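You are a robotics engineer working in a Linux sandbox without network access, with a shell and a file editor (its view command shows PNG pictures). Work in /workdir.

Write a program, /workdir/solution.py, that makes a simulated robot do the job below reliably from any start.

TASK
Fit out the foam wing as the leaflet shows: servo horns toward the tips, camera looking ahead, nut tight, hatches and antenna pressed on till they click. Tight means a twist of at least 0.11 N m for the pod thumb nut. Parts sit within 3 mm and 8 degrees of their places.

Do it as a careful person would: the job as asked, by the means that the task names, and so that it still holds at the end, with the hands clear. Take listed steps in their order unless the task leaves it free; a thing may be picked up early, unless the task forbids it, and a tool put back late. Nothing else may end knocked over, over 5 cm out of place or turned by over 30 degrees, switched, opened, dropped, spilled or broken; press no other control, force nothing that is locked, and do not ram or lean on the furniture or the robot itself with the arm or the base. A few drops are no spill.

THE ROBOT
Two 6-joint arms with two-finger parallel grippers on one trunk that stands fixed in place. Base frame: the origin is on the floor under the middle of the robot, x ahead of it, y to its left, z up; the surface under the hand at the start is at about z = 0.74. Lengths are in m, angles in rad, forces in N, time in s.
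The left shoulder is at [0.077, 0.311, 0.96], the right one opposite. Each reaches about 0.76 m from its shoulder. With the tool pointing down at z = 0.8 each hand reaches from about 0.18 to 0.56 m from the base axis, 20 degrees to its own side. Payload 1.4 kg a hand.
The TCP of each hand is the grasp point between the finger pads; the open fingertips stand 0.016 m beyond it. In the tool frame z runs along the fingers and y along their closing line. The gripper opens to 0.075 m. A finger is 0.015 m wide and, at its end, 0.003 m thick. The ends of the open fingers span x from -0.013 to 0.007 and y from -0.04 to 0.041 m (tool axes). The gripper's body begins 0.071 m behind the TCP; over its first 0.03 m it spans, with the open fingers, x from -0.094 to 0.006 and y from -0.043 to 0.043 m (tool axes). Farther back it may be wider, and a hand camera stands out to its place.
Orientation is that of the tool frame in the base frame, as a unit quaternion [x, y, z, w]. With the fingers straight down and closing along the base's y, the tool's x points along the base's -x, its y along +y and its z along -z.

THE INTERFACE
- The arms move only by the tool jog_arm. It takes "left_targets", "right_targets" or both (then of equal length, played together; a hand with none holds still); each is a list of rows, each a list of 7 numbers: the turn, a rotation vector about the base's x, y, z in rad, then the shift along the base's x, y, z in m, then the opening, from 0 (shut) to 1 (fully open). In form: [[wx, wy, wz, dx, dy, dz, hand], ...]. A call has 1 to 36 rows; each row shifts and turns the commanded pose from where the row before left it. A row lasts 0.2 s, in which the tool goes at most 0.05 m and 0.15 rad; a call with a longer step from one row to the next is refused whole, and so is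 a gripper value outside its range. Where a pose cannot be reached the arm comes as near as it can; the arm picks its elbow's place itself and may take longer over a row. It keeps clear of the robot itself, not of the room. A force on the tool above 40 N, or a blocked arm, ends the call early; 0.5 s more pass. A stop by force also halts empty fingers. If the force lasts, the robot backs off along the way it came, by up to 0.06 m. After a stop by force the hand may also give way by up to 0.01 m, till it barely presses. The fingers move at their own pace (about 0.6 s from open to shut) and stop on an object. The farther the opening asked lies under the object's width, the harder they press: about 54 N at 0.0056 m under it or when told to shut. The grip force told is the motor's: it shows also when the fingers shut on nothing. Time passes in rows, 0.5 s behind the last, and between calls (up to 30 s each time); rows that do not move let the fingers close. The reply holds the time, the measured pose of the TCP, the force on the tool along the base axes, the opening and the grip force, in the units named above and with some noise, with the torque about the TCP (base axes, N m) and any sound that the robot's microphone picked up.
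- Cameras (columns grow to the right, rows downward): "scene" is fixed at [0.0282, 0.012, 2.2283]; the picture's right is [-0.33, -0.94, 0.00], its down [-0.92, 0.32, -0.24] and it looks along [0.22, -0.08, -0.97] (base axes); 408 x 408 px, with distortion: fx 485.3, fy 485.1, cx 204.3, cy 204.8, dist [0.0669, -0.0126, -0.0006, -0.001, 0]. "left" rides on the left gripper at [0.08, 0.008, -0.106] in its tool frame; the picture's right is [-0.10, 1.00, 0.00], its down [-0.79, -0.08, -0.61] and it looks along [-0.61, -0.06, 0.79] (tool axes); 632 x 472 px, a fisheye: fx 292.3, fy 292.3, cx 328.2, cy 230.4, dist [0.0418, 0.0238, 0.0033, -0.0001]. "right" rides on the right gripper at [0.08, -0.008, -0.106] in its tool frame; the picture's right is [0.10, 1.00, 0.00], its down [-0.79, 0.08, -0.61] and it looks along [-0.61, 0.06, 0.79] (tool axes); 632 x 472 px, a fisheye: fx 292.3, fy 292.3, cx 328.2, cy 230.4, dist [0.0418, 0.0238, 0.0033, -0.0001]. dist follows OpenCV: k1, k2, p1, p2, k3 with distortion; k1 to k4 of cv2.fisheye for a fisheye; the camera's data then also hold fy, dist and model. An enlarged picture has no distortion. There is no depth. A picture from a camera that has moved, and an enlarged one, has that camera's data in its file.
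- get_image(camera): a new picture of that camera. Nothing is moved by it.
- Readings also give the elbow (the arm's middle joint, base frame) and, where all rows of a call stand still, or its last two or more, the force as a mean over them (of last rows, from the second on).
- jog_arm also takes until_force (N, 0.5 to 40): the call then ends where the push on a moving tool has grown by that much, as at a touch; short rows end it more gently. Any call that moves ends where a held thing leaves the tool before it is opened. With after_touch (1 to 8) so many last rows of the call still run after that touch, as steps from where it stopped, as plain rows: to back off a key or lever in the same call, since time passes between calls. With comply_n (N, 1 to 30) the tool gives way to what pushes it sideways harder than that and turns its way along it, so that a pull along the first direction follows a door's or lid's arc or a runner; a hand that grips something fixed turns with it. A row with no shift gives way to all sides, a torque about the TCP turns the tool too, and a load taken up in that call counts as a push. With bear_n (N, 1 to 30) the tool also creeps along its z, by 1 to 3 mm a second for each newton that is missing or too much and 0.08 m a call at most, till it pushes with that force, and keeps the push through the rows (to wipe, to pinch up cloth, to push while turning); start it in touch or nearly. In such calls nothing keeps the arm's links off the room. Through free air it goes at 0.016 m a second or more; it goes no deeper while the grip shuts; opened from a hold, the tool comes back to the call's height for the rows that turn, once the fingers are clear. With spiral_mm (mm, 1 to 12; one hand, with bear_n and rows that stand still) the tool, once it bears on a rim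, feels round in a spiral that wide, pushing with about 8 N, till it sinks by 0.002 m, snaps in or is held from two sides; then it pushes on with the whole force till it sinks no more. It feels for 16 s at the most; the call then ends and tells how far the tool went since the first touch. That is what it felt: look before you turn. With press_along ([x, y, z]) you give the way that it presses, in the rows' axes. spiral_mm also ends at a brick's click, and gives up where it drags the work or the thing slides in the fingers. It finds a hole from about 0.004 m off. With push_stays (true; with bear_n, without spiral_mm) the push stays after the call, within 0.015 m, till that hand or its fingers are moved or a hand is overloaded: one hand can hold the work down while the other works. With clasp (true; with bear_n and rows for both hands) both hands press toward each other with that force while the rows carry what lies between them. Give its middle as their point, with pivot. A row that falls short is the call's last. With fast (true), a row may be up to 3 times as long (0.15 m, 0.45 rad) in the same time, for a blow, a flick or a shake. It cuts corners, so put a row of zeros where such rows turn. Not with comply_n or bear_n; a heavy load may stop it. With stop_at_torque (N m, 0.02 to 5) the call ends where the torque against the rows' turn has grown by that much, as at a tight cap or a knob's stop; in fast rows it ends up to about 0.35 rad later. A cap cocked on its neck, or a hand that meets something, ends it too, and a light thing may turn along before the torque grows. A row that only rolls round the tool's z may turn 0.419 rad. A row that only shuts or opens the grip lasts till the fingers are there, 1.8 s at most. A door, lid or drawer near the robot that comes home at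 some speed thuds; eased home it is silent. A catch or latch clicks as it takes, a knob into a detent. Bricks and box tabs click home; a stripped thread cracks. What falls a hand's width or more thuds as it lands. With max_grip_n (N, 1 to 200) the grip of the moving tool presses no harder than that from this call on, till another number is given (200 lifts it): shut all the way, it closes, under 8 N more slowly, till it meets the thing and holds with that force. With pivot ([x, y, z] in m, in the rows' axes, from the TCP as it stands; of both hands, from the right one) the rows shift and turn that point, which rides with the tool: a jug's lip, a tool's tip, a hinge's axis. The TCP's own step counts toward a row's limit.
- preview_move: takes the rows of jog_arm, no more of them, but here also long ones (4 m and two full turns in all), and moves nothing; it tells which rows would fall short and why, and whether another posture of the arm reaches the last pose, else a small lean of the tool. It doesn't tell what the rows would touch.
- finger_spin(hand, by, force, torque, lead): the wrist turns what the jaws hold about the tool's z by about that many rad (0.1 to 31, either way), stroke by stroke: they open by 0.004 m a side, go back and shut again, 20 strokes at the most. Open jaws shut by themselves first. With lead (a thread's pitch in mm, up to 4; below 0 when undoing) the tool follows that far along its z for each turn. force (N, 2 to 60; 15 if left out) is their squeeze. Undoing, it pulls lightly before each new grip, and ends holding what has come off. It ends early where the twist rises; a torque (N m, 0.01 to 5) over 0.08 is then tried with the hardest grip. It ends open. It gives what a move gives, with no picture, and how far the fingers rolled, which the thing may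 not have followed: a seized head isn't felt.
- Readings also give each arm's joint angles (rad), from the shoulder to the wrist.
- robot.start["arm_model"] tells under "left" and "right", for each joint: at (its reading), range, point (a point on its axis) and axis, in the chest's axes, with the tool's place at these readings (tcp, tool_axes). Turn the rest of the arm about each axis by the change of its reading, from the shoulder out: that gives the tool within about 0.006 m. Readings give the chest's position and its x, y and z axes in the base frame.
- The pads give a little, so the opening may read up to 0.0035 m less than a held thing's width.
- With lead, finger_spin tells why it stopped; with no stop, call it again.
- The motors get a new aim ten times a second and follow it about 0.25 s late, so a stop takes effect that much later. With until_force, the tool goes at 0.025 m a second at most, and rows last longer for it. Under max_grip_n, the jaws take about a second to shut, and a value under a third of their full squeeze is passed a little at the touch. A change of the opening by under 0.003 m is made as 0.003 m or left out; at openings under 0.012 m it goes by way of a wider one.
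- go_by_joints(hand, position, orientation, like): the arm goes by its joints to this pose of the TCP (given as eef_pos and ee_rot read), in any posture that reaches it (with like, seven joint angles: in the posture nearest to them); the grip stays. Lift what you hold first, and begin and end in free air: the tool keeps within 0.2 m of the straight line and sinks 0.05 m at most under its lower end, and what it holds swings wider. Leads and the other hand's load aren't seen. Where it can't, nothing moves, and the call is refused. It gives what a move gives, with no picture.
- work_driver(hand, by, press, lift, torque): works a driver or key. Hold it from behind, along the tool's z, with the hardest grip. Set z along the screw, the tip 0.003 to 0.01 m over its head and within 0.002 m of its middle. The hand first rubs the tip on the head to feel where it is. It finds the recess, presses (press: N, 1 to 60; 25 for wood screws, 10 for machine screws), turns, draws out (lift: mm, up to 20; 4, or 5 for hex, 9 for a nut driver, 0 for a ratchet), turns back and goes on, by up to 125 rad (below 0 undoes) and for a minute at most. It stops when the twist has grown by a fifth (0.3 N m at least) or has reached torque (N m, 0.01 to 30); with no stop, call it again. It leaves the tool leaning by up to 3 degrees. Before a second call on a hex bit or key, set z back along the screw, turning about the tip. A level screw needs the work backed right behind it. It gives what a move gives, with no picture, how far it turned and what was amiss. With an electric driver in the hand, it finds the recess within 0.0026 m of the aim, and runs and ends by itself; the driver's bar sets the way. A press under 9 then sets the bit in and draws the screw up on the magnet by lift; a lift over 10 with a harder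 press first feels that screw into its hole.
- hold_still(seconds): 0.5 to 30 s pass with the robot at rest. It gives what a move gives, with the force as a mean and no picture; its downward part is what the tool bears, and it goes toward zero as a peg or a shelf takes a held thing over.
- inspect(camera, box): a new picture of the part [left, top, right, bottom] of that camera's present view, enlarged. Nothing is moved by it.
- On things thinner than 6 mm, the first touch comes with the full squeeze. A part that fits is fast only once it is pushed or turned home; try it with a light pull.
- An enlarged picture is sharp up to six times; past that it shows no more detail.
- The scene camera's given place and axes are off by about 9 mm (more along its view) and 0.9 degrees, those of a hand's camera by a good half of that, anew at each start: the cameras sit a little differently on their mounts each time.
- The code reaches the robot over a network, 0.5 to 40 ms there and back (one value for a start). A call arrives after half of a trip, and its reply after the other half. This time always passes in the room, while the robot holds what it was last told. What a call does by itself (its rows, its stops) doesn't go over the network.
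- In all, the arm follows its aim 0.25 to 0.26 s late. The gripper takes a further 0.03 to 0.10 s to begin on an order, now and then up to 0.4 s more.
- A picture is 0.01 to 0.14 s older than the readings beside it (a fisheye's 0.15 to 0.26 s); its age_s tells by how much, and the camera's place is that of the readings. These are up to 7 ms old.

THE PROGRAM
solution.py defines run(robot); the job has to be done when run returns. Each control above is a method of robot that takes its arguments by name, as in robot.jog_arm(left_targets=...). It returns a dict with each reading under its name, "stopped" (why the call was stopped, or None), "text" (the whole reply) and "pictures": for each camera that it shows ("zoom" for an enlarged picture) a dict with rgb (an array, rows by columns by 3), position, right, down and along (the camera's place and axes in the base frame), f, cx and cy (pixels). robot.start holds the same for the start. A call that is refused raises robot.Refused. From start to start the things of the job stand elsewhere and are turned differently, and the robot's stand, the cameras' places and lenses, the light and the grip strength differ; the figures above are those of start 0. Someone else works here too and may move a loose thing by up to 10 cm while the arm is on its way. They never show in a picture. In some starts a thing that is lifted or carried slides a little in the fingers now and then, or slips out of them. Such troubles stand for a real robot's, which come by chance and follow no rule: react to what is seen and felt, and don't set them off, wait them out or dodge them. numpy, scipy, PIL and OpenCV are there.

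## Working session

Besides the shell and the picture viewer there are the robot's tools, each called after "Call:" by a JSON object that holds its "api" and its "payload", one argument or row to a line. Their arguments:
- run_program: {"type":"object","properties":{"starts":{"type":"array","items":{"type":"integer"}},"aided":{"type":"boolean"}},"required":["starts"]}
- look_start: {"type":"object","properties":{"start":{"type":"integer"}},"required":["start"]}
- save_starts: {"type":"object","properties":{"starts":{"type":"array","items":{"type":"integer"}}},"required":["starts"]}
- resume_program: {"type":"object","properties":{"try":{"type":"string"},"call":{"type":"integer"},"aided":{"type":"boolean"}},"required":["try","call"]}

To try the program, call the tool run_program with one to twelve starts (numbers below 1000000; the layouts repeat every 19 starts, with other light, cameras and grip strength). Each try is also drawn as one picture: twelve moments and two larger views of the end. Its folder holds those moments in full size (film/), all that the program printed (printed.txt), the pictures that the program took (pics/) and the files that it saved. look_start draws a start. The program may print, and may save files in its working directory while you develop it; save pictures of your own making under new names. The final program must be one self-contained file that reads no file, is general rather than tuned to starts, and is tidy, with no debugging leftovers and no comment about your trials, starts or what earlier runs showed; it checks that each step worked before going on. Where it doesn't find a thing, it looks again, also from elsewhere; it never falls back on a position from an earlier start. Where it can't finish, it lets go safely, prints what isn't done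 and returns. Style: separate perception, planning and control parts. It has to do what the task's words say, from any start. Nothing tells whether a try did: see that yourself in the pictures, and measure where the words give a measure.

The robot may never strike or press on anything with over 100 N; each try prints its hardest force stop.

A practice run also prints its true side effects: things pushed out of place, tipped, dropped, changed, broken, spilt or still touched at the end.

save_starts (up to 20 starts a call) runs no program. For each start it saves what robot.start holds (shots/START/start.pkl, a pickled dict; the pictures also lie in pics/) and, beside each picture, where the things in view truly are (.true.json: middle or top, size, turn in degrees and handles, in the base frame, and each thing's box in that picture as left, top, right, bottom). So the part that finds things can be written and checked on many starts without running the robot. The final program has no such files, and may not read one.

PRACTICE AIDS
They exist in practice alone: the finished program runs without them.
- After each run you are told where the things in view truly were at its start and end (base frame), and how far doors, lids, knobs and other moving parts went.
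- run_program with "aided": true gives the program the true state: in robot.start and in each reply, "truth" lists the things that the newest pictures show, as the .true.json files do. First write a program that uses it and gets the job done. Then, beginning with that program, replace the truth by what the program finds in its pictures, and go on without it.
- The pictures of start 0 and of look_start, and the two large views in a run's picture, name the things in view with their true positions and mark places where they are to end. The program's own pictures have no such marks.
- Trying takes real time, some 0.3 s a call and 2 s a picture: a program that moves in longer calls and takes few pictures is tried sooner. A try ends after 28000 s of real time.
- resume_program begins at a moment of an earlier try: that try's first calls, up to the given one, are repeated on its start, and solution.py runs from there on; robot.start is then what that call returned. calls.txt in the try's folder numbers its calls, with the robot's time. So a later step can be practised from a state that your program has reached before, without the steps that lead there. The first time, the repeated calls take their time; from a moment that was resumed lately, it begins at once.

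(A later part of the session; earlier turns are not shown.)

```bash
cd /workdir; cat src/g_scene.py src/f_calibration.py
```

```text
# ======================================================================================
# Perception: what is known of the scene
# ======================================================================================


@dataclass(eq=False)
class Part:
    name: str                   # of its kind
    bearer: str = None          # a hand, or the wing or tray that it lies on or near; None while it is not found
    frame: np.ndarray = None    # its pose in the bearer's frame
    score: float = 0.0          # how well it has been seen where it is
    seat: Seat = None           # where it has been put in
    lost_at: np.ndarray = None  # where it was last known to be
    taken_from: np.ndarray = None   # where it lay before it was picked up
    gripped: np.ndarray = None      # its pose in the tool's frame when it was picked up
    blank: list = field(default_factory=list)       # the directions of its faces that showed no lettering
    oriented: bool = False      # whether it is known which face has the lettering

    @property
    def kind(self):
        return KINDS[self.name]

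    @property
    def lies(self):
        return self.bearer is not None and self.bearer not in HANDS


def camera_pose(shot):
    left, _, right = np.linalg.svd(np.array([shot["right"], shot["down"], shot["along"]], float).T)
    return pose(np.array(shot["position"]) * 1000, left @ right)


def tool_pose(reply, hand):
    return pose(np.array(reply[f"{hand}_eef_pos"]) * 1000, Rotation.from_quat(reply[f"{hand}_ee_rot"]).as_matrix())


PADS = shift(0, 0, TIP - 4)                     # where the fingers pinch a part
IN_PLANE = np.array([1, 0, 1, 0, 1, 0])         # the ways in which a part can slip between them
SLIPS = [np.array([x, 0, z, 0, angle * DEG, 0]) for x, z in ((0, 0), (0, 5), (-5, 0), (5, 0))
         for angle in (0, -12, 12, -25, 25, -40, 40)]


def slipped(frame, slip):
    return PADS @ from_step(slip) @ inv(PADS) @ frame


def slip_between(frame, other):
    """The slip that takes a held part nearest to another pose in the tool's frame."""
    return as_step(inv(PADS) @ other @ inv(frame) @ PADS) * IN_PLANE


def held_doubt(frame, slide, swing):
    """The covariance of a held part's pose, to which the pads leave little freedom across them."""
    carry = adjoint(inv(frame) @ PADS)
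    return carry @ spread((slide, 0.6, slide), (0.6, swing, 0.6)) @ carry.T


def nearest_symmetry(kind, frame, other):
    """The turn of a part in one pose that brings it nearest to another pose."""
    return min(kind.symmetries, key=lambda symmetry: gap(frame @ symmetry, other)[1])


def askew(kind, seat, home):
    """A part's pose in its seat, and those in which it is stuck on the way there."""
    low, high = kind.shape.low, kind.shape.high
    yield home
    yield shift(0, 0, seat.rim / 2) @ home
    yield shift(0, 0, seat.rim) @ home
    for foot, axis in (((low[0], 0, 0), -Y), ((high[0], 0, 0), Y), ((0, low[1], 0), X), ((0, high[1], 0), -X)):
        for share in (1, 0.5):
            angle = min(share * seat.rim / np.abs(np.cross(axis, Z) @ (high - low)), 0.5)
            yield home @ shift(*foot) @ turn(axis, angle) @ shift(*-np.array(foot))


class Scene:
    """Where the wing, the trays, the leaflet and the parts are."""

    def __init__(self, calibration, nominal_mounts):
        self.calibration, self.nominal_mounts = calibration, nominal_mounts
        self.parts = [Part(seat.kind) for seat in SEATS]
        self.balance = {}
        self.leaflet = None
        self.wing_seen = False      # whether the latest view bore out the wing's place

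    @property
    def wing(self):
        return self.calibration.place("wing")

    def where(self, part, wing=None):
        """The pose of a lying part, with the wing where it is or in the given pose."""
        return (wing if wing is not None and part.bearer == "wing" else self.calibration.place(part.bearer)) @ part.frame

    def lay(self, part, frame):
        """Notes that a part lies in this pose."""
        middle = apply(frame, part.kind.shape.middle)
        on_wing = self.floor(middle) > TABLE + TRAY_FLOOR or not self.trays()
        part.bearer = "wing" if on_wing else min(self.trays(), key=lambda pair: gap(pair[1], frame)[0])[0].name
        part.frame = inv(self.calibration.place(part.bearer)) @ frame

    def lose(self, part, point):
        part.bearer, part.seat, part.score, part.lost_at = None, None, 0.0, point

    def load(self, hand):
        return next((part for part in self.parts if part.bearer == hand), None)

    def lying(self, *left_out, wing=None):
        """The (shape, pose) of the parts that lie about or sit in the wing."""
        return [(part.kind.shape, self.where(part, wing)) for part in self.parts if part.lies and part not in left_out]

    def trays(self):
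        return [(tray, self.calibration.place(tray.name)) for tray in TRAYS.values() if tray.name in self.calibration.known]

    def furniture(self, wing=None):
        """The (shape, pose) of all that is not a part."""
        things = [(SHELF, np.eye(4))] + [(tray.body, frame) for tray, frame in self.trays()]
        things += [(WING_BODY, self.wing if wing is None else wing)] if "wing" in self.calibration.known else []
        return things + ([(LEAFLET, self.leaflet)] if self.leaflet is not None else [])

    def floor(self, point):
        """The height of what a part near this point would lie on."""
        for _, frame in self.trays():
            if np.all(np.abs(apply(inv(frame), point)[:2]) < TRAY.high[:2]):
                return TABLE + TRAY_FLOOR
        above = apply(inv(self.wing), (*point[:2], TABLE + 100))
        return TABLE + 100 - min(WING_BODY.entries(above, -Z[None]).min(), 100)

    def blockers(self, point, radius, *left_out):
        return [(shape, frame, 1) for shape, frame in self.lying(*left_out)
                if np.linalg.norm(apply(frame, shape.middle) - point) < radius + shape.extent]

    def observe(self, hand, shots, opening, others):
        """Makes a view of a hand's pictures and corrects the calibration by the wing and the trays in it.
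        `others` are the (shape, pose) of the other arm."""
        read = camera_pose(shots[-1]) @ inv(self.nominal_mounts[hand])
        self.calibration.travel(hand, read)
        camera = self.calibration.camera(hand, read)
        blockers = [(fingers(round(opening)), inv(self.calibration.mounts[hand]), 1)]
        blockers += [(shape, inv(camera) @ frame, 3) for shape, frame in others if (inv(camera) @ frame)[2, 3] > 60]
        view = View([Picture(shot, self.balance.get(hand, (1, 1, 1))) for shot in shots], camera, blockers, hand, read)
        if part := self.load(hand):
            self.follow_load(view, part)
        self.wing_seen = "wing" in self.calibration.known and self.register(view, "wing", WING)
        for tray, _ in self.trays():
            self.register(view, tray.name, TRAY)
        return view

    def register(self, view, name, shape):
        """Fits the wing or a tray where it is thought to be; tells whether it is there."""
        frame = self.calibration.place(name)
        doubt = 4 * self.calibration.doubt(view.hand, view.read, frame, name) + spread(1, 0.3)
        error = math.sqrt(np.trace(doubt[:3, :3]) + np.trace(doubt[3:, 3:]) * 100 ** 2)
        reaches = [reach for reach in (12, 6) if reach < 1.5 * error] + [3, 1.5, 1]
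        fit = view.fit(shape, frame, doubt, reaches, self.blockers(frame[:3, 3], shape.extent))
        if fit.seen < 120 or fit.support < 0.55:
            return False
        self.calibration.learn(view.hand, view.read, name, inv(view.camera) @ fit.frame, fit.information)
        view.camera = self.calibration.camera(view.hand, view.read)
        return True

    def find_anew(self, view, name, side=0):
        """Searches a view for the wing, or for a tray on one side of it, without regard to where it was."""
        shape = WING if name == "wing" else TRAY
        frame, _ = search_wing(view) if name == "wing" else search_tray(view, self.wing, side)
        fit = view.fit(shape, frame, spread(12, 3), (12, 6, 3, 1.5), self.blockers(frame[:3, 3], shape.extent))
        if fit.seen < 500 or fit.support < 0.6:
            return False
        if name not in self.calibration.known:
            self.calibration.put(name, fit.frame)
        self.calibration.learn(view.hand, view.read, name, inv(view.camera) @ fit.frame, fit.information)
        view.camera = self.calibration.camera(view.hand, view.read)
        self.wing_seen |= name == "wing"
        return True

    def follow_load(self, view, part):
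        """Measures how a hand holds its part."""
        mount = self.calibration.mount(view.hand)
        blockers = view.blockers + [(WING_BODY, inv(view.camera) @ self.wing, -1)]

        def fit_from(slip, slide, swing, reaches):
            guess = slipped(part.gripped, slip_between(part.gripped, part.frame) + slip)
            return fit_shape(view.pictures, part.kind.shape, inv(mount) @ guess, held_doubt(guess, slide, swing), reaches, blockers)

        fit = fit_from(np.zeros(6), *((0.4, 0.7) if part.kind.thin else (1.5, 3)), (2.5, 1.2, 0.7))
        if fit.support < part.score - 0.08 and not part.kind.thin:
            other = max((fit_from(slip, 3, 8, (4, 2.5, 1.2, 0.7)) for slip in SLIPS), key=lambda fit: fit.support)
            fit = other if other.support > fit.support + 0.05 else fit
        part.score = fit.support
        if fit.support > 0.4:
            part.frame = mount @ fit.frame
        view.blockers.append((part.kind.shape, inv(mount) @ part.frame, 1.5))

    def watch_load(self, view, part, tool):
        """Measures from the side how far a thin part in the other hand has slipped; tells whether it showed."""
        view = View(view.pictures, view.camera, [entry for entry in view.blockers if entry[0] is not part.kind.shape])
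        blockers = self.blockers(tool[:3, 3], 120) + [(WING_BODY, self.wing, -1)]
        best = Fit(None, None)
        for slip in SLIPS:
            guess = slipped(part.frame, slip)
            fit = view.fit(part.kind.shape, tool @ guess, held_doubt(guess, 3, 6), (5, 3, 1.5, 0.8), blockers)
            best = fit if fit.support > best.support + 0.03 else best
            if best.support > 0.75:
                break
        if best.support < 0.5:
            return False
        part.frame = slipped(part.frame, slip_between(part.frame, inv(tool) @ best.frame))
        return True

    def locate(self, view, part, slack=16):
        """Finds a lying part anew near where it is thought to be; tells whether it is there."""
        kind, before = part.kind, self.where(part)
        point = apply(before, kind.spot)
        rest = view.behind(self.lying(part, *[other for other in self.parts if not other.seat]))
        score, frame = settle_on_edges(rest, kind, before)
        if score < max(CERTAIN, part.score - 0.03) or not part.oriented:
            other = identify(rest, kind, point, self.floor(point), slack, thorough=True)
            score, frame = other if other[0] > score + 0.02 else (score, frame)
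        if score < LIKELY:
            return False
        self.take_in(part, score, frame)
        self.read_lettering(view, part)
        return True

    def review(self, view, part):
        """Corrects the poses of the loose parts around a part."""
        for other in self.parts:
            if other.lies and other is not part and not other.seat and gap(self.where(other), self.where(part))[0] < 130:
                frame, seen = self.where(other), view.behind(self.lying(other))
                if seen.colours(apply(frame, other.kind.shape.corners)[None])[1].mean() > 0.7:
                    score, frame = settle_on_edges(seen, other.kind, frame)
                    if score > SURE:
                        self.lay(other, frame)

    def take_in(self, part, score, frame):
        """Notes a part's pose.  Of the poses that look alike, it keeps the one that it has had, if any."""
        kind = part.kind
        alike = [frame @ a @ b for a in kind.lookalikes for b in kind.symmetries] if part.lies else []
        same = [other for other in alike if max(gap(other, self.where(part)) * np.array([1, 60])) < 15]
        if same:
            frame = min(same, key=lambda other: gap(other, self.where(part))[1])
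        else:
            part.blank, part.oriented = [], False
        part.score = score
        self.lay(part, frame)

    def read_lettering(self, view, part):
        """Tells from a close view which of the poses that look alike is the true one, as far as it shows."""
        if part.oriented or not part.kind.lettering:
            part.oriented = True
            return
        frames = [self.where(part) @ other for other in part.kind.lookalikes]
        view = view.behind(self.lying(part))
        contrasts = [lettering_contrast(view, part.kind, frame) for frame in frames]
        part.blank += [frame[:3, 2] for frame, contrast in zip(frames, contrasts) if contrast is not None and contrast < PRINT]
        printed = [frame for frame, contrast in zip(frames, contrasts) if contrast is not None and contrast >= PRINT]
        left = printed or [frame for frame in frames if all(frame[:3, 2] @ other < 0.8 for other in part.blank)] or frames[:1]
        self.lay(part, max(left, key=lambda frame: frame[2, 2]))
        part.oriented = len(left) == 1

    def check_seat(self, view, part):
        """Measures how a part lies at its seat.  Gives its height over the seat and its lean, or None."""
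        kind, seat = part.kind, part.seat
        home = self.wing @ seat.frame @ nearest_symmetry(kind, seat.frame, part.frame)
        blockers, best = self.blockers(home[:3, 3], 80, part), Fit(None, None)
        for guess in askew(kind, seat, home):
            buried = (WING_BODY, self.wing, -1.0)
            fit = view.fit(kind.shape, guess, resting_doubt(kind, guess, 1.5, 1.5, 2, 4), (2.5, 1.5, 0.8), blockers + [buried])
            best = fit if fit.support > best.support + 0.04 and fit.seen > 20 else best
            if best.support > 0.85:
                break
        if best.support < 0.5 or colour_score(view, kind, best.frame) < 0.1:
            return None
        part.frame, part.score = inv(self.wing) @ best.frame, best.support
        return apply(best.frame, kind.shape.middle)[2] - apply(home, kind.shape.middle)[2], math.acos(min(best.frame[:3, 2] @ home[:3, 2], 1))

    def search(self, view, parts, around):
        """Looks for parts in a view: in the trays' holders first, then wherever their colours show,
        beginning near the point `around`."""
        for tray, place in self.trays():
            for name, frame in tray.holders:
                part = min((part for part in parts if part.name == name), key=lambda part: part.score, default=None)
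                if part and all(gap(other, place @ frame)[0] > 12 for _, other in self.lying()):
                    score, found = settle_on_edges(view, part.kind, place @ frame, self.blockers(place[:3, 3], 200))
                    if gap(found, place @ frame)[0] < 6 and score + 0.15 > max(LIKELY, part.score):
                        self.take_in(part, score + 0.15, found)
        grid = table_grid(TABLE + 14, 2.0)
        features, shown = top_view(view, TABLE + 14, 2.0)
        shown &= table_outline((features, shown))
        favour = 1 / (1 + (np.linalg.norm(grid[..., :2] - around[:2], axis=-1) / 220) ** 4)
        for part in sorted(parts, key=lambda part: part.kind.colour in ("black", "white", "gold")):
            if part.score > SURE:
                continue
            rest = view.behind(self.lying(part, *[other for other in self.parts if other.score < SURE and not other.seat])
                               + ([(LEAFLET, self.leaflet)] if self.leaflet is not None else []))
            lookalikes = rest.behind(self.lookalikes(part.kind.colour))
            top = features, shown & lookalikes.unblocked(apply(inv(view.camera), grid))
            for spot in colour_spots(top, 2.0, part.kind, favour, 4):
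                point = np.r_[spot, TABLE + 14]
                score, frame = identify(rest, part.kind, point, self.floor(point), max(9, 0.2 * part.kind.spot_size[2]))
                if score > max(LIKELY, part.score):
                    self.take_in(part, score, frame)
                if part.score > SURE:
                    break

    def lookalikes(self, colour):
        """The (shape, pose) of the furniture that shows this colour itself."""
        labels = [(TRAY_LABEL, frame) for _, frame in self.trays()] if colour == "white" else []
        return labels + ([(WING_BODY, self.wing)] if colour in ("white", "black", "orange") else [])


# ======================================================================================
# Perception: where the hands, the wing and the trays truly are
# ======================================================================================

HANDS = ("left", "right")
SIDE = {"left": 1, "right": -1}
WANDER = spread(1.0, 0.2)       # the part of a tool's error that no joint offset explains


class Calibration:
    """A Kalman filter over each arm's joint offsets, the lean of its camera and the wander of its
    tool, and over the places of the things that lie flat on the table."""

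    def __init__(self, kinematics, mounts, things):
        self.kinematics, self.mounts = kinematics, mounts      # a mount is the camera's pose in the tool's frame
        self.slot = {hand: 15 * number for number, hand in enumerate(HANDS)}
        self.slot.update({name: 30 + 3 * number for number, name in enumerate(things)})
        self.state = np.zeros(30 + 3 * len(things))
        arm = np.r_[(np.array([1.0, 1.3, 1.6, 2.2, 1.6, 2.7, 0.25, 0.25, 0.25]) * DEG) ** 2, np.diag(WANDER)]
        self.covariance = np.diag(np.r_[arm, arm, np.zeros(3 * len(things))])
        self.known, self.last_read = set(), {}

    def tool(self, hand, read):
        """The true pose of a tool that is read at `read`; this may be a stack of poses."""
        offsets, _, wander = np.split(self.state[self.slot[hand]:][:15], (6, 9))
        kinematics = self.kinematics[hand]
        angles = kinematics.angles(read)
        result = kinematics.tool(angles + offsets) @ np.linalg.inv(kinematics.tool(angles)) @ read
        result[..., :3, :3] = turn(wander[3:])[:3, :3] @ result[..., :3, :3]
        result[..., :3, 3] += wander[:3]
        return result

    def reading(self, hand, tool):
        """The reading at which a tool truly has this pose."""
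        read = tool
        for _ in range(5):
            read = read @ np.linalg.inv(self.tool(hand, read)) @ tool
        return read

    def margin(self, hand, tool):
        """How far, in rad, the joints are from their limits when the tool truly has this pose."""
        angles = self.kinematics[hand].angles(tool)
        return np.minimum(*(self.kinematics[hand].margin(angles - share * self.state[self.slot[hand]:][:6]) for share in (0, 1)))

    def mount(self, hand):
        return shift(0, 0, TIP) @ turn(self.state[self.slot[hand] + 6:][:3]) @ shift(0, 0, -TIP) @ self.mounts[hand]

    def camera(self, hand, read):
        return self.tool(hand, read) @ self.mount(hand)

    def place(self, name):
        x, y, angle = self.state[self.slot[name]:][:3]
        return shift(x, y, TABLE) @ turn(Z, angle)

    def put(self, name, frame):
        """Takes a rough pose for a thing and forgets what was known of it."""
        span = slice(self.slot[name], self.slot[name] + 3)
        self.state[span] = (*frame[:2, 3], heading(frame))
        self.covariance[span], self.covariance[:, span] = 0, 0
        self.loosen(name, 30, 8)
        self.known.add(name)

    def loosen(self, name, millimetres, degrees):
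        span = slice(self.slot[name], self.slot[name] + 3)
        self.covariance[span, span] += np.diag([millimetres, millimetres, degrees * DEG]) ** 2

    def shake(self, hand):
        """A tool that presses on something bends away by more than its motors read."""
        span = slice(self.slot[hand] + 9, self.slot[hand] + 15)
        self.covariance[span, span] += 4 * WANDER

    def travel(self, hand, read):
        """The farther a tool goes, the less is left of its former wander."""
        distance, angle = gap(self.last_read.get(hand, read), read)
        self.last_read[hand], kept = read, 0.9 * math.exp(-distance / 150 - angle)
        span = slice(self.slot[hand] + 9, self.slot[hand] + 15)
        self.state[span] *= kept
        self.covariance[span] *= kept
        self.covariance[:, span] *= kept
        self.covariance[span, span] += (1 - kept ** 2) * WANDER

    def sensitivity(self, hand, read, frame, name=None):
        """How the state moves the pose in which a thing at `frame` is seen, in that thing's axes."""
        rows = np.zeros((6, len(self.state)))
        rows[:, self.slot[hand]:self.slot[hand] + 15] = -adjoint(inv(frame)) @ np.hstack([
            self.kinematics[hand].screws(read), adjoint(read @ shift(0, 0, TIP))[:, 3:], adjoint(shift(*read[:3, 3]))])
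        if name:
            rows[:, self.slot[name]:self.slot[name] + 3] = adjoint(inv(pose(rotation=frame[:3, :3])))[:, (0, 1, 5)]
        return rows

    def doubt(self, hand, read, frame, name=None):
        rows = self.sensitivity(hand, read, frame, name)
        return rows @ self.covariance @ rows.T

    def learn(self, hand, read, name, seen, information):
        """Takes in that a thing was seen at the pose `seen` in the camera's frame."""
        noise = np.linalg.inv(information + np.linalg.inv(spread(100, 30))) + spread(0.05, 0.02)
        miss = as_step(inv(self.place(name)) @ self.camera(hand, read) @ seen)
        for millimetres, degrees in ((5, 1.5), (15, 5), (60, 20)):
            if miss @ np.linalg.solve(self.doubt(hand, read, self.place(name), name) + noise, miss) > 22:
                self.loosen(name, millimetres, degrees)
                self.shake(hand)
        before = self.state.copy()
        for _ in range(3):
            rows = self.sensitivity(hand, read, self.place(name), name)
            miss = as_step(inv(self.place(name)) @ self.camera(hand, read) @ seen)
            gain = self.covariance @ rows.T @ np.linalg.inv(rows @ self.covariance @ rows.T + noise)
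            self.state = before + gain @ (miss + rows @ (self.state - before))
        self.covariance -= gain @ rows @ self.covariance
        self.covariance = (self.covariance + self.covariance.T) / 2


def fit_mount(pictures, nominal, opening):
    """The camera's true pose in the tool's frame, from where the fingers show in its pictures."""
    covariance = adjoint(nominal) @ spread((3, 3.5, 7), 0.3) @ adjoint(nominal).T
    tries = [fit_shape(pictures, fingers(opening), shift(*offset) @ inv(nominal), covariance, (5, 3, 1.5, 1), prior=inv(nominal))
             for offset in [(0, 0, 0), (0, 0, 9), (0, 0, -9), (5, 0, 0), (-5, 0, 0), (0, 6, 0), (0, -6, 0)]]
    best = max(tries, key=lambda fit: fit.support)
    return inv(best.frame), best.support


def foam_balance(view, wing):
    """Gains for red, green and blue that make the wing's foam a neutral, light grey."""
    x, y = np.meshgrid(np.linspace(0.15, 0.65, 12), np.linspace(-150, 150, 40))
    x = leading_edge(np.abs(y)) * (1 - x) + trailing_edge(np.abs(y)) * x
    colours, shown = view.colours(apply(wing, np.stack([x, y, wing_top(x, y)], -1)))
    foam = np.median(colours[shown], 0)
    return foam.mean() / foam * (165 / foam.mean()) ** 0.7
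```

```bash
cd /workdir; cat src/i_plan.py; cat src/a_base.py
```

```text
# ======================================================================================
# Planning: grasps, ways to bring a part to its seat, routes and viewpoints
# ======================================================================================

RAISES = np.array([0, 4, 9, 16, 26, 40.0])      # heights over a grasp at which the hand must be free
LEAST_ROOM = 1.2
CRUISE_ROOM = 25.0
LEAST_MARGIN = 0.07


@dataclass
class Grasps:
    """Poses of the tool in a part's frame that share their orientation, each with a cost."""
    tools: np.ndarray
    costs: np.ndarray
    width: float


def grasps_toward(kind, grip, closing, approach):
    """Grasps of a pair of faces from one direction, at several places and depths."""
    rotation = np.array([np.cross(closing, approach), closing, approach]).T
    size = np.array(grip.high, float) - grip.low
    narrow = np.sort(np.delete(size, grip.axis))[0]
    spans = [[low + length / 2] if axis == grip.axis else np.arange(low + 0.25, low + length, 0.5)
             for axis, (low, length) in enumerate(zip(grip.low, size))]
    face = np.stack(np.meshgrid(*spans), -1).reshape(-1, 3) @ rotation
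    sections, spare = np.array(FINGER_SECTIONS)[::-1].T, max(np.ptp(face[:, 0]) - 11, 0) / 2
    tools, costs = [], []
    for aside in np.linspace(-spare, spare, 2 * min(math.ceil(spare / 4), 3) + 1) + face[:, 0].mean():
        x = face[:, 0] - aside - 1
        first = face[np.abs(x + 1) < 4, 2].min()
        for bite in (3, 4.5, 6, 8, 11, 15):
            z = face[:, 2] - first - bite + TIP
            held = face[(z < TIP) & (z > -5) & (x < 5) & (x > np.interp(z, sections[0], sections[1]))]
            depth = min(len(held) / 4 / min(narrow, 12), bite)
            if depth > 2.4:
                lever = np.linalg.norm((held.mean(0) - kind.centre @ rotation)[::2])
                tools.append(pose(rotation @ (aside + 1, face[0, 1], first + bite - TIP), rotation))
                costs.append(0.6 * (5 / depth) ** 2 + lever / kind.shape.extent * 0.5)
    free = kind.shape.clearance(carried(np.array(tools), hand_spheres(size[grip.axis] + 1)[:, :3]).reshape(-1, 3))
    free = (free.reshape(len(tools), -1) - hand_spheres(0)[:, 3]).min(1) > 0
    order = [number for number in np.argsort(costs) if free[number]]
    return Grasps(np.array(tools)[order], np.array(costs)[order], size[grip.axis]) if order else None


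@functools.lru_cache(maxsize=None)
def grasp_families(name):
    """All grasps of a kind of part, less those that only repeat another one by its symmetry."""
    kind, families = KINDS[name], []
    for grip, sign, angle in itertools.product(kind.grips, (1, -1), np.arange(24) * 15 * DEG):
        closing = sign * np.eye(3)[grip.axis]
        approach = turn(closing, angle)[:3, :3] @ np.roll(closing, 1)
        repeats = any(np.allclose((symmetry @ family.tools[0])[:3, 1:3].T, (closing, approach), atol=0.01)
                      for symmetry in kind.symmetries[1:] for family in families)
        if not repeats and (family := grasps_toward(kind, grip, closing, approach)):
            families.append(family)
    return families


def raised(tools, heights, way=Z):
    """The poses moved along a direction by each of the heights; this adds an axis to the stack."""
    result = np.repeat(tools[..., None, :, :], len(heights), -3)
    result[..., :3, 3] += np.outer(heights, way)
    return result


def way_out(tool):
    """The steepest direction in which open fingers slide off a part."""
    return unit(Z - tool[2, 1] * tool[:3, 1])


@dataclass
class Hold:
    """How a hand takes or leaves a part at one place."""
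    hand: str
    frame: np.ndarray       # the part's pose
    symmetry: np.ndarray    # the turn of the part that the grasp refers to
    grasp: np.ndarray
    width: float
    opening: float
    short: float = 0.0      # how far over its pose the part is let go

    @property
    def tool(self):
        return shift(0, 0, self.short) @ self.frame @ self.symmetry @ self.grasp


@dataclass
class Carry:
    """One way of a part: to a seat, or else to a stop on the table."""
    cost: float = np.inf
    take: Hold = None
    leave: Hold = None
    seat: Seat = None


class Site:
    """Rates the grasps with which a hand can take or leave a part in a given pose."""

    def __init__(self, calibration, hand, kind, families, frame, obstacles, taking, seat=None, least_room=LEAST_ROOM):
        self.calibration, self.hand, self.kind, self.families = calibration, hand, kind, families
        self.frame, self.obstacles, self.taking, self.seat, self.least_room = frame, obstacles, taking, seat, least_room
        self.most_tilt = (5 if seat and seat.fit == "thread" else 80) * DEG
        self.rated = {}
        frames = frame @ np.array(kind.symmetries)
        self.bounds = self.reach_cost(frames[:, None] @ np.array([family.tools[0] for family in families]), 0.1)
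        self.bound = self.bounds.min(0)

    def reach_cost(self, tools, leniency=0.0):
        margin = self.calibration.margin(self.hand, raised(tools, RAISES[[0, -1]])).min(-1) + leniency
        tilt, skew_grip = np.arccos(np.clip(-tools[..., 2, 2], -1, 1)), np.abs(tools[..., 2, 1])
        cost = 0.8 * (tilt / (45 * DEG)) ** 2 + 40 * np.maximum(0.3 - margin, 0) ** 2 + 2 * skew_grip
        return np.where((margin > LEAST_MARGIN * self.least_room / LEAST_ROOM) & (skew_grip < 0.6) & (tilt < self.most_tilt), cost, np.inf)

    def options(self, width):
        """The (opening, height of letting go, cost) to choose from."""
        if self.taking:
            return [(max(width + 2 * slack, 12), 0, 0) for slack in (4.5, 2.8)]
        spare = self.seat.caught if self.seat else 0
        return [(max(width + 4, 12), short, 0.5 * short / max(spare, 1)) for short in np.linspace(0, spare, 1 + math.ceil(spare / 1.8))]

    def rate(self, number):
        """For each grasp of a family its cost here and the hold that has this cost."""
        if number not in self.rated:
            family = self.families[number]
            costs, holds = np.full(len(family.tools), np.inf), [None] * len(family.tools)
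            for index in np.argsort(self.bounds[:, number])[:8]:
                if self.bounds[index, number] + 0.3 >= costs.min():
                    break
                symmetry = self.kind.symmetries[index]
                for opening, short, extra in self.options(family.width):
                    tools = shift(0, 0, short) @ self.frame @ symmetry @ family.tools
                    cost = self.reach_cost(tools) + extra
                    cost[cost < costs] += self.room_cost(tools[cost < costs], opening, family.width)
                    for better in np.flatnonzero(cost < costs):
                        costs[better] = cost[better]
                        holds[better] = Hold(self.hand, self.frame, symmetry, family.tools[better], family.width, opening, short)
            self.rated[number] = costs, holds
        return self.rated[number]

    def room_cost(self, tools, opening, width):
        if not len(tools):
            return 0
        kinematics = self.calibration.kinematics[self.hand]
        room = self.obstacles.room_for_arm(kinematics, tools, opening, 4)
        if (free := room > self.least_room).any():
            sweep = raised(tools[free], RAISES[1:], way_out(tools[0]))
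            room[free] = np.minimum(room[free], self.obstacles.room_for_arm(kinematics, sweep, opening, 4).min(-1))
        room = np.minimum(room, (opening - width) / 2) if self.taking else room
        return np.where(room > self.least_room, (4 - room) ** 2 / 7, np.inf)

    def least(self, number):
        return (self.rate(number)[0] + self.families[number].costs).min()


def best_carry(source, target, limit=np.inf):
    """The cheapest carry from one site to another that costs less than `limit`."""
    best = Carry(limit)
    bounds = source.bound + target.bound + [family.costs[0] for family in source.families]
    for number in np.argsort(bounds):
        if bounds[number] >= best.cost:
            break
        if source.least(number) + target.bound[number] < best.cost:
            (take_costs, takes), (leave_costs, leaves) = source.rate(number), target.rate(number)
            costs = take_costs + leave_costs + source.families[number].costs
            if costs.min() < best.cost:
                best = Carry(costs.min(), takes[costs.argmin()], leaves[costs.argmin()], target.seat)
    return best if best.take else Carry()


def cheapest(carries):
    return min(carries, key=lambda carry: carry.cost, default=Carry())


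class Planner:
    """Chooses hands, grasps, stops and routes for the scene as it is known."""
    DETOUR = 2.5        # what setting a part down on the way costs

    def __init__(self, scene):
        self.scene, self.calibration = scene, scene.calibration

    def obstacles(self, *left_out, wing=None):
        return Obstacles(self.scene.furniture(wing) + self.scene.lying(*left_out, wing=wing))

    def sites(self, part, frame, obstacles, taking, seat=None):
        return [Site(self.calibration, hand, part.kind, grasp_families(part.name), frame, obstacles, taking, seat) for hand in HANDS]

    def plan(self, part, seat):
        """The first carry of the cheapest way to bring a lying part to its seat."""
        obstacles = self.obstacles(part)
        sources = self.sites(part, self.scene.where(part), obstacles, True)
        targets = self.sites(part, self.scene.wing @ seat.frame, obstacles, False, seat)
        best = cheapest(map(best_carry, sources, targets))
        if best.cost > 2 * self.DETOUR:
            best = cheapest([best, self.by_way_of_stop(part, seat, sources, targets, best.cost - self.DETOUR)])
        return best

    def still_fits(self, part, hold):
        """A planned hold, moved to where the part has now been seen; None if the fingers have no room there."""
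        frame = self.scene.where(part)
        frame = frame @ nearest_symmetry(part.kind, frame, hold.frame)
        moved = Hold(hold.hand, frame, hold.symmetry, hold.grasp, hold.width, hold.opening)
        sweep = raised(moved.tool, RAISES, way_out(moved.tool))
        room = self.obstacles(part).room_for_arm(self.calibration.kinematics[hold.hand], sweep, hold.opening, 4).min()
        distance, angle = gap(frame, hold.frame)
        reached = self.calibration.margin(hold.hand, moved.tool) > LEAST_MARGIN / 2
        return moved if distance < 15 and angle < 12 * DEG and reached and room > LEAST_ROOM / 3 else None

    def leaving(self, part, width, frame, obstacles, seat=None):
        """The (cost, hold) with which a part, as it is now held, can be left in a pose."""
        family = Grasps(inv(part.frame)[None], np.zeros(1), width)
        costs, holds = Site(self.calibration, part.bearer, part.kind, [family], frame, obstacles, False, seat, -0.5).rate(0)
        return costs[0], holds[0]

    def put_aside(self, part, width):
        """A hold with which a part, as it is now held, can be set down somewhere; or None."""
        obstacles = self.obstacles()
        stops = self.table_stops(part, obstacles, 3) + ([] if part.taken_from is None else [(part.taken_from, 0.6)])
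        choices = [self.leaving(part, width, frame, obstacles) + (extra,) for frame, extra in stops]
        return min(choices, key=lambda choice: choice[0] + 3 * choice[2], default=(0, None))[1]

    def table_stops(self, part, obstacles, count):
        """Poses in which a part can be set down on the table, each with a cost."""
        kind = part.kind
        stops = [(kind.resting(down, angle * DEG, *spot), 0 if down[2] < -0.99 else 0.5)
                 for spot in self.free_spots(part, obstacles)[:count] for down in kind.rests[part.name == "fin":]
                 for angle in np.arange(0, 360 / (kind.turns if abs(down[2]) > 0.99 else 1), 22.5)]
        return [stop for stop in stops if obstacles.room(apply(stop[0], kind.shape.skin) * (1, 1, 0) + (TABLE + 6) * Z, 0, 5) > 4.9]

    def free_spots(self, part, obstacles):
        """Places on the table between the things, where both arms reach well."""
        corners = np.vstack([apply(frame, shape.corners) for shape, frame in self.scene.furniture() if shape is not SHELF])
        hull = ConvexHull(corners[corners[:, 2] < TABLE + 30, :2]).equations
        spots = table_grid(TABLE + 0.0, 15).reshape(-1, 3)
        spots = spots[(spots[:, :2] @ hull[:, :2].T + hull[:, 2]).max(1) < 10]
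        radius = min(np.linalg.norm((part.kind.shape.corners - part.kind.spot)[:, :2], axis=1).max(), 30) + 12
        rings = np.vstack([circle(0, 0, 6, share * radius, 16) for share in (0.3, 0.65, 1)])
        spots = spots[obstacles.room(spots[:, None] + rings, 0, 5) > 4.9]
        reach = np.max([np.linalg.norm(spots - kinematics.base, axis=1) for kinematics in self.calibration.kinematics.values()], 0)
        chosen = []
        for spot in spots[np.argsort(reach + 3 * np.maximum(270 - spots[:, 0], 0))]:
            if len(chosen) < 8 and all(np.linalg.norm(spot - other) > 55 for other in chosen):
                chosen.append(spot)
        return chosen

    def by_way_of_stop(self, part, seat, sources, targets, limit):
        """A carry to a stop from which one more carry leads to the seat.  A fin, which does not stand
        by itself, can stop in the other fin's socket."""
        obstacles = self.obstacles(part)
        stops = [(frame, extra + 3 * (part.name == "fin"), None) for frame, extra in self.table_stops(part, obstacles, 8)]
        stops += [(self.scene.wing @ other.frame, 0, other) for other in SEATS if other.kind == part.name == "fin"
                  and other is not seat and all(fitted.seat is not other for fitted in self.scene.parts)]
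        least = [[np.array([site.least(number) if bound < 6 else np.inf for number, bound in enumerate(site.bound)])
                  for site in ends] for ends in (sources, targets)]
        ranked = []
        for frame, extra, socket in stops:
            sites = self.sites(part, frame, obstacles, False, socket)
            bound = sum(min((costs + site.bound).min() for costs, site in zip(ends, sites)) for ends in least)
            ranked.append((bound + extra, extra, sites))
        best = Carry(limit)
        for bound, extra, sites in sorted(ranked, key=lambda stop: stop[0])[:25]:
            if bound + 0.4 >= best.cost:
                break
            first = cheapest(map(best_carry, sources, sites))
            if first.take:
                onward = zip(self.sites(part, sites[0].frame, obstacles, True), targets)
                first.cost += extra + cheapest(best_carry(*ends, best.cost - first.cost) for ends in onward).cost
                best = cheapest([best, first])
        return Carry(best.cost + self.DETOUR, best.take, best.leave, best.seat) if best.take else Carry()

    def touch(self, point):
        """A hand and a pose of its tool, as upright as can be, whose shut fingertips lie on a point; or None."""
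        obstacles, best = self.obstacles(), (np.inf, None)
        for hand, kinematics in self.calibration.kinematics.items():
            bearing = math.atan2(*(point - kinematics.base)[1::-1])
            turns = list(itertools.product((0, 12, 24, 36, 48), range(-90, 91, 30)))
            tools = np.array([shift(*point) @ turn(Z, bearing) @ turn(Y, -tilt * DEG) @ turn(Z, roll * DEG) @ DOWNWARD @ shift(0, 0, -TIP)
                              for tilt, roll in turns])
            margin = self.calibration.margin(hand, raised(tools, RAISES[[0, -1]])).min(-1)
            room = obstacles.room_for_arm(kinematics, raised(tools, [9.0])[:, 0], 0, 7)
            costs = np.array([(tilt / 24) ** 2 + abs(roll) / 150 for tilt, roll in turns]) + 40 * np.maximum(0.3 - margin, 0) ** 2
            costs = np.where((margin > LEAST_MARGIN) & (room > 5), costs, np.inf)
            best = min(best, (costs.min(), (hand, tools[costs.argmin()])), key=lambda choice: choice[0])
        return best[1]

    def route(self, hand, start, goal, opening, others):
        """Poses that lead a hand and its load from start to goal clear of everything, or None."""
        kinematics, part = self.calibration.kinematics[hand], self.scene.load(hand)
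        obstacles, load = self.obstacles().plus(others), part and (part.kind.shape, part.frame)
        ends = kinematics.angles(np.array([start, goal]))
        choices = [ends[:0]]
        for level in (TABLE + 110, TABLE + 160, TABLE + 220):
            lifted = np.array([shift(0, 0, max(level - end[2, 3], 0)) @ end for end in (start, goal)])
            choices.append(np.clip(kinematics.angles(lifted), *(kinematics.limits + (0.08, -0.08)).T))
        hub = kinematics.angles(shift(*kinematics.base + (340, 0, 0)) @ DOWNWARD)
        hubs = np.where([True, False, False, False, False, True], ends, hub)
        choices += [np.array([choices[2][0], *hubs, choices[2][1]]), hubs]
        best = (-np.inf, None)
        for vias in choices:
            corners = np.vstack([ends[0], vias, ends[1]])
            angles = np.vstack([corners[:1]] + [np.linspace(a, b, math.ceil(np.abs(b - a).max() / 0.05) + 1)[1:]
                                                for a, b in zip(corners, corners[1:])])
            tools = kinematics.tool(angles)
            room = obstacles.room_for_arm(kinematics, tools, opening, CRUISE_ROOM, load)
            along = np.r_[0, np.cumsum(np.linalg.norm(np.diff(tools[:, :3, 3], axis=0), axis=1))]
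            needed = np.minimum(min(room[0], 0.6 * room[0]) + 0.15 * along, 0.6 * room[-1] + 0.15 * (along[-1] - along))
            spare = (room - np.minimum(needed, CRUISE_ROOM - 1)).min()
            if spare >= 0:
                return np.array([*tools[1:-1], goal])
            if room.min() >= min(room[0], room[-1], 6) and spare > best[0]:
                best = spare, np.array([*tools[1:-1], goal])
        return best[1]

    def viewpoint(self, hand, target, distance, others, used=(), along=-Z):
        """A pose from which the hand's camera sees a point, about along the given direction and unlike
        the views used so far."""
        kinematics, mount = self.calibration.kinematics[hand], self.calibration.mounts[hand]
        bearing = math.atan2(*(target - kinematics.base)[1::-1])
        tools, costs = [], []
        for swing, pitch, slant in itertools.product(np.arange(-125, 126, 25), (-80, -60, -40, -20, 0, 15), (20, 40)):
            rotation = (turn(Z, bearing + swing * DEG) @ turn(Y, pitch * DEG) @ DOWNWARD)[:3, :3]
            sight = rotation @ (-math.sin(slant * DEG), 0, math.cos(slant * DEG))
            tools.append(pose(target - distance * sight - rotation @ mount[:3, 3], rotation))
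            alike = max((math.exp(-(np.linalg.norm(sight - other) / 0.45) ** 2) for other in used), default=0)
            costs.append(4 * (1 - sight @ along) + abs(swing) / 250 + abs(pitch) / 100 + 3 * alike)
        tools, part = np.array(tools), self.scene.load(hand)
        room = self.obstacles().plus(others).room_for_arm(kinematics, tools, FULL_OPENING, CRUISE_ROOM,
                                                          part and (part.kind.shape, part.frame))
        costs = np.where((self.calibration.margin(hand, tools) > 0.1) & (room >= CRUISE_ROOM), costs, np.inf)
        return (costs.min(), tools[costs.argmin()]) if np.isfinite(costs.min()) else (np.inf, None)

    def parking(self, hand):
        """Where a hand waits, out of the other's way."""
        return shift(*self.calibration.kinematics[hand].base) @ turn(Z, SIDE[hand] * 45 * DEG) @ shift(290, 0, 0) @ DOWNWARD


"""Fits out the foam flying wing in the order of its leaflet.

Lengths are in mm and angles in rad; a pose is a 4 x 4 matrix.  The file has four parts:
geometry and the catalogue of shapes, perception, planning, and control.
"""
import functools
import itertools
import math
import time
from dataclasses import dataclass, field

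import cv2
import numpy as np
from scipy.spatial import ConvexHull
from scipy.spatial.transform import Rotation, Slerp

cv2.setNumThreads(1)

# ======================================================================================
# Geometry
# ======================================================================================

X, Y, Z = np.eye(3)
DEG = np.pi / 180


def pose(position=(0, 0, 0), rotation=None):
    result = np.eye(4)
    result[:3, 3] = position
    if rotation is not None:
        result[:3, :3] = rotation
    return result


def shift(x, y, z):
    return pose((x, y, z))


def turn(axis, angle=1.0):
    """The pose that turns about an axis through the origin."""
    return pose(rotation=cv2.Rodrigues(np.asarray(axis, float) * angle)[0])


def inv(frame):
    return pose(-frame[:3, :3].T @ frame[:3, 3], frame[:3, :3].T)


def apply(frame, points):
    return np.asarray(points, float) @ frame[:3, :3].T + frame[:3, 3]


def unit(vectors):
    return vectors / np.maximum(np.linalg.norm(vectors, axis=-1, keepdims=True), 1e-12)


def dot(a, b):
    return np.einsum("...i,...i->...", a, b)


def rotvec(frame):
    return Rotation.from_matrix(frame[:3, :3]).as_rotvec()


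def as_step(frame):
    """A pose as six numbers: shift, then rotation vector."""
    return np.r_[frame[:3, 3], rotvec(frame)]


def from_step(step):
    return pose(step[:3], turn(step[3:])[:3, :3])


def heading(frame):
    return np.arctan2(frame[1, 0] - frame[0, 1], frame[0, 0] + frame[1, 1])


def wrap(angle, period=2 * np.pi):
    return (angle + period / 2) % period - period / 2


def gap(a, b):
    """Distance and angle between two poses."""
    step = as_step(inv(a) @ b)
    return np.linalg.norm(step[:3]), np.linalg.norm(step[3:])


def skew(v):
    return np.array([[0, -v[2], v[1]], [v[2], 0, -v[0]], [-v[1], v[0], 0]])


def adjoint(frame):
    """Carries a small step from a frame's own axes into those of its parent."""
    rotation = frame[:3, :3]
    return np.block([[rotation, skew(frame[:3, 3]) @ rotation], [np.zeros((3, 3)), rotation]])


def spread(shift_mm, turn_deg):
    """Covariance of a small step from its standard deviations."""
    return np.diag(np.r_[np.broadcast_to(shift_mm, 3), np.broadcast_to(turn_deg, 3) * DEG] ** 2)
```

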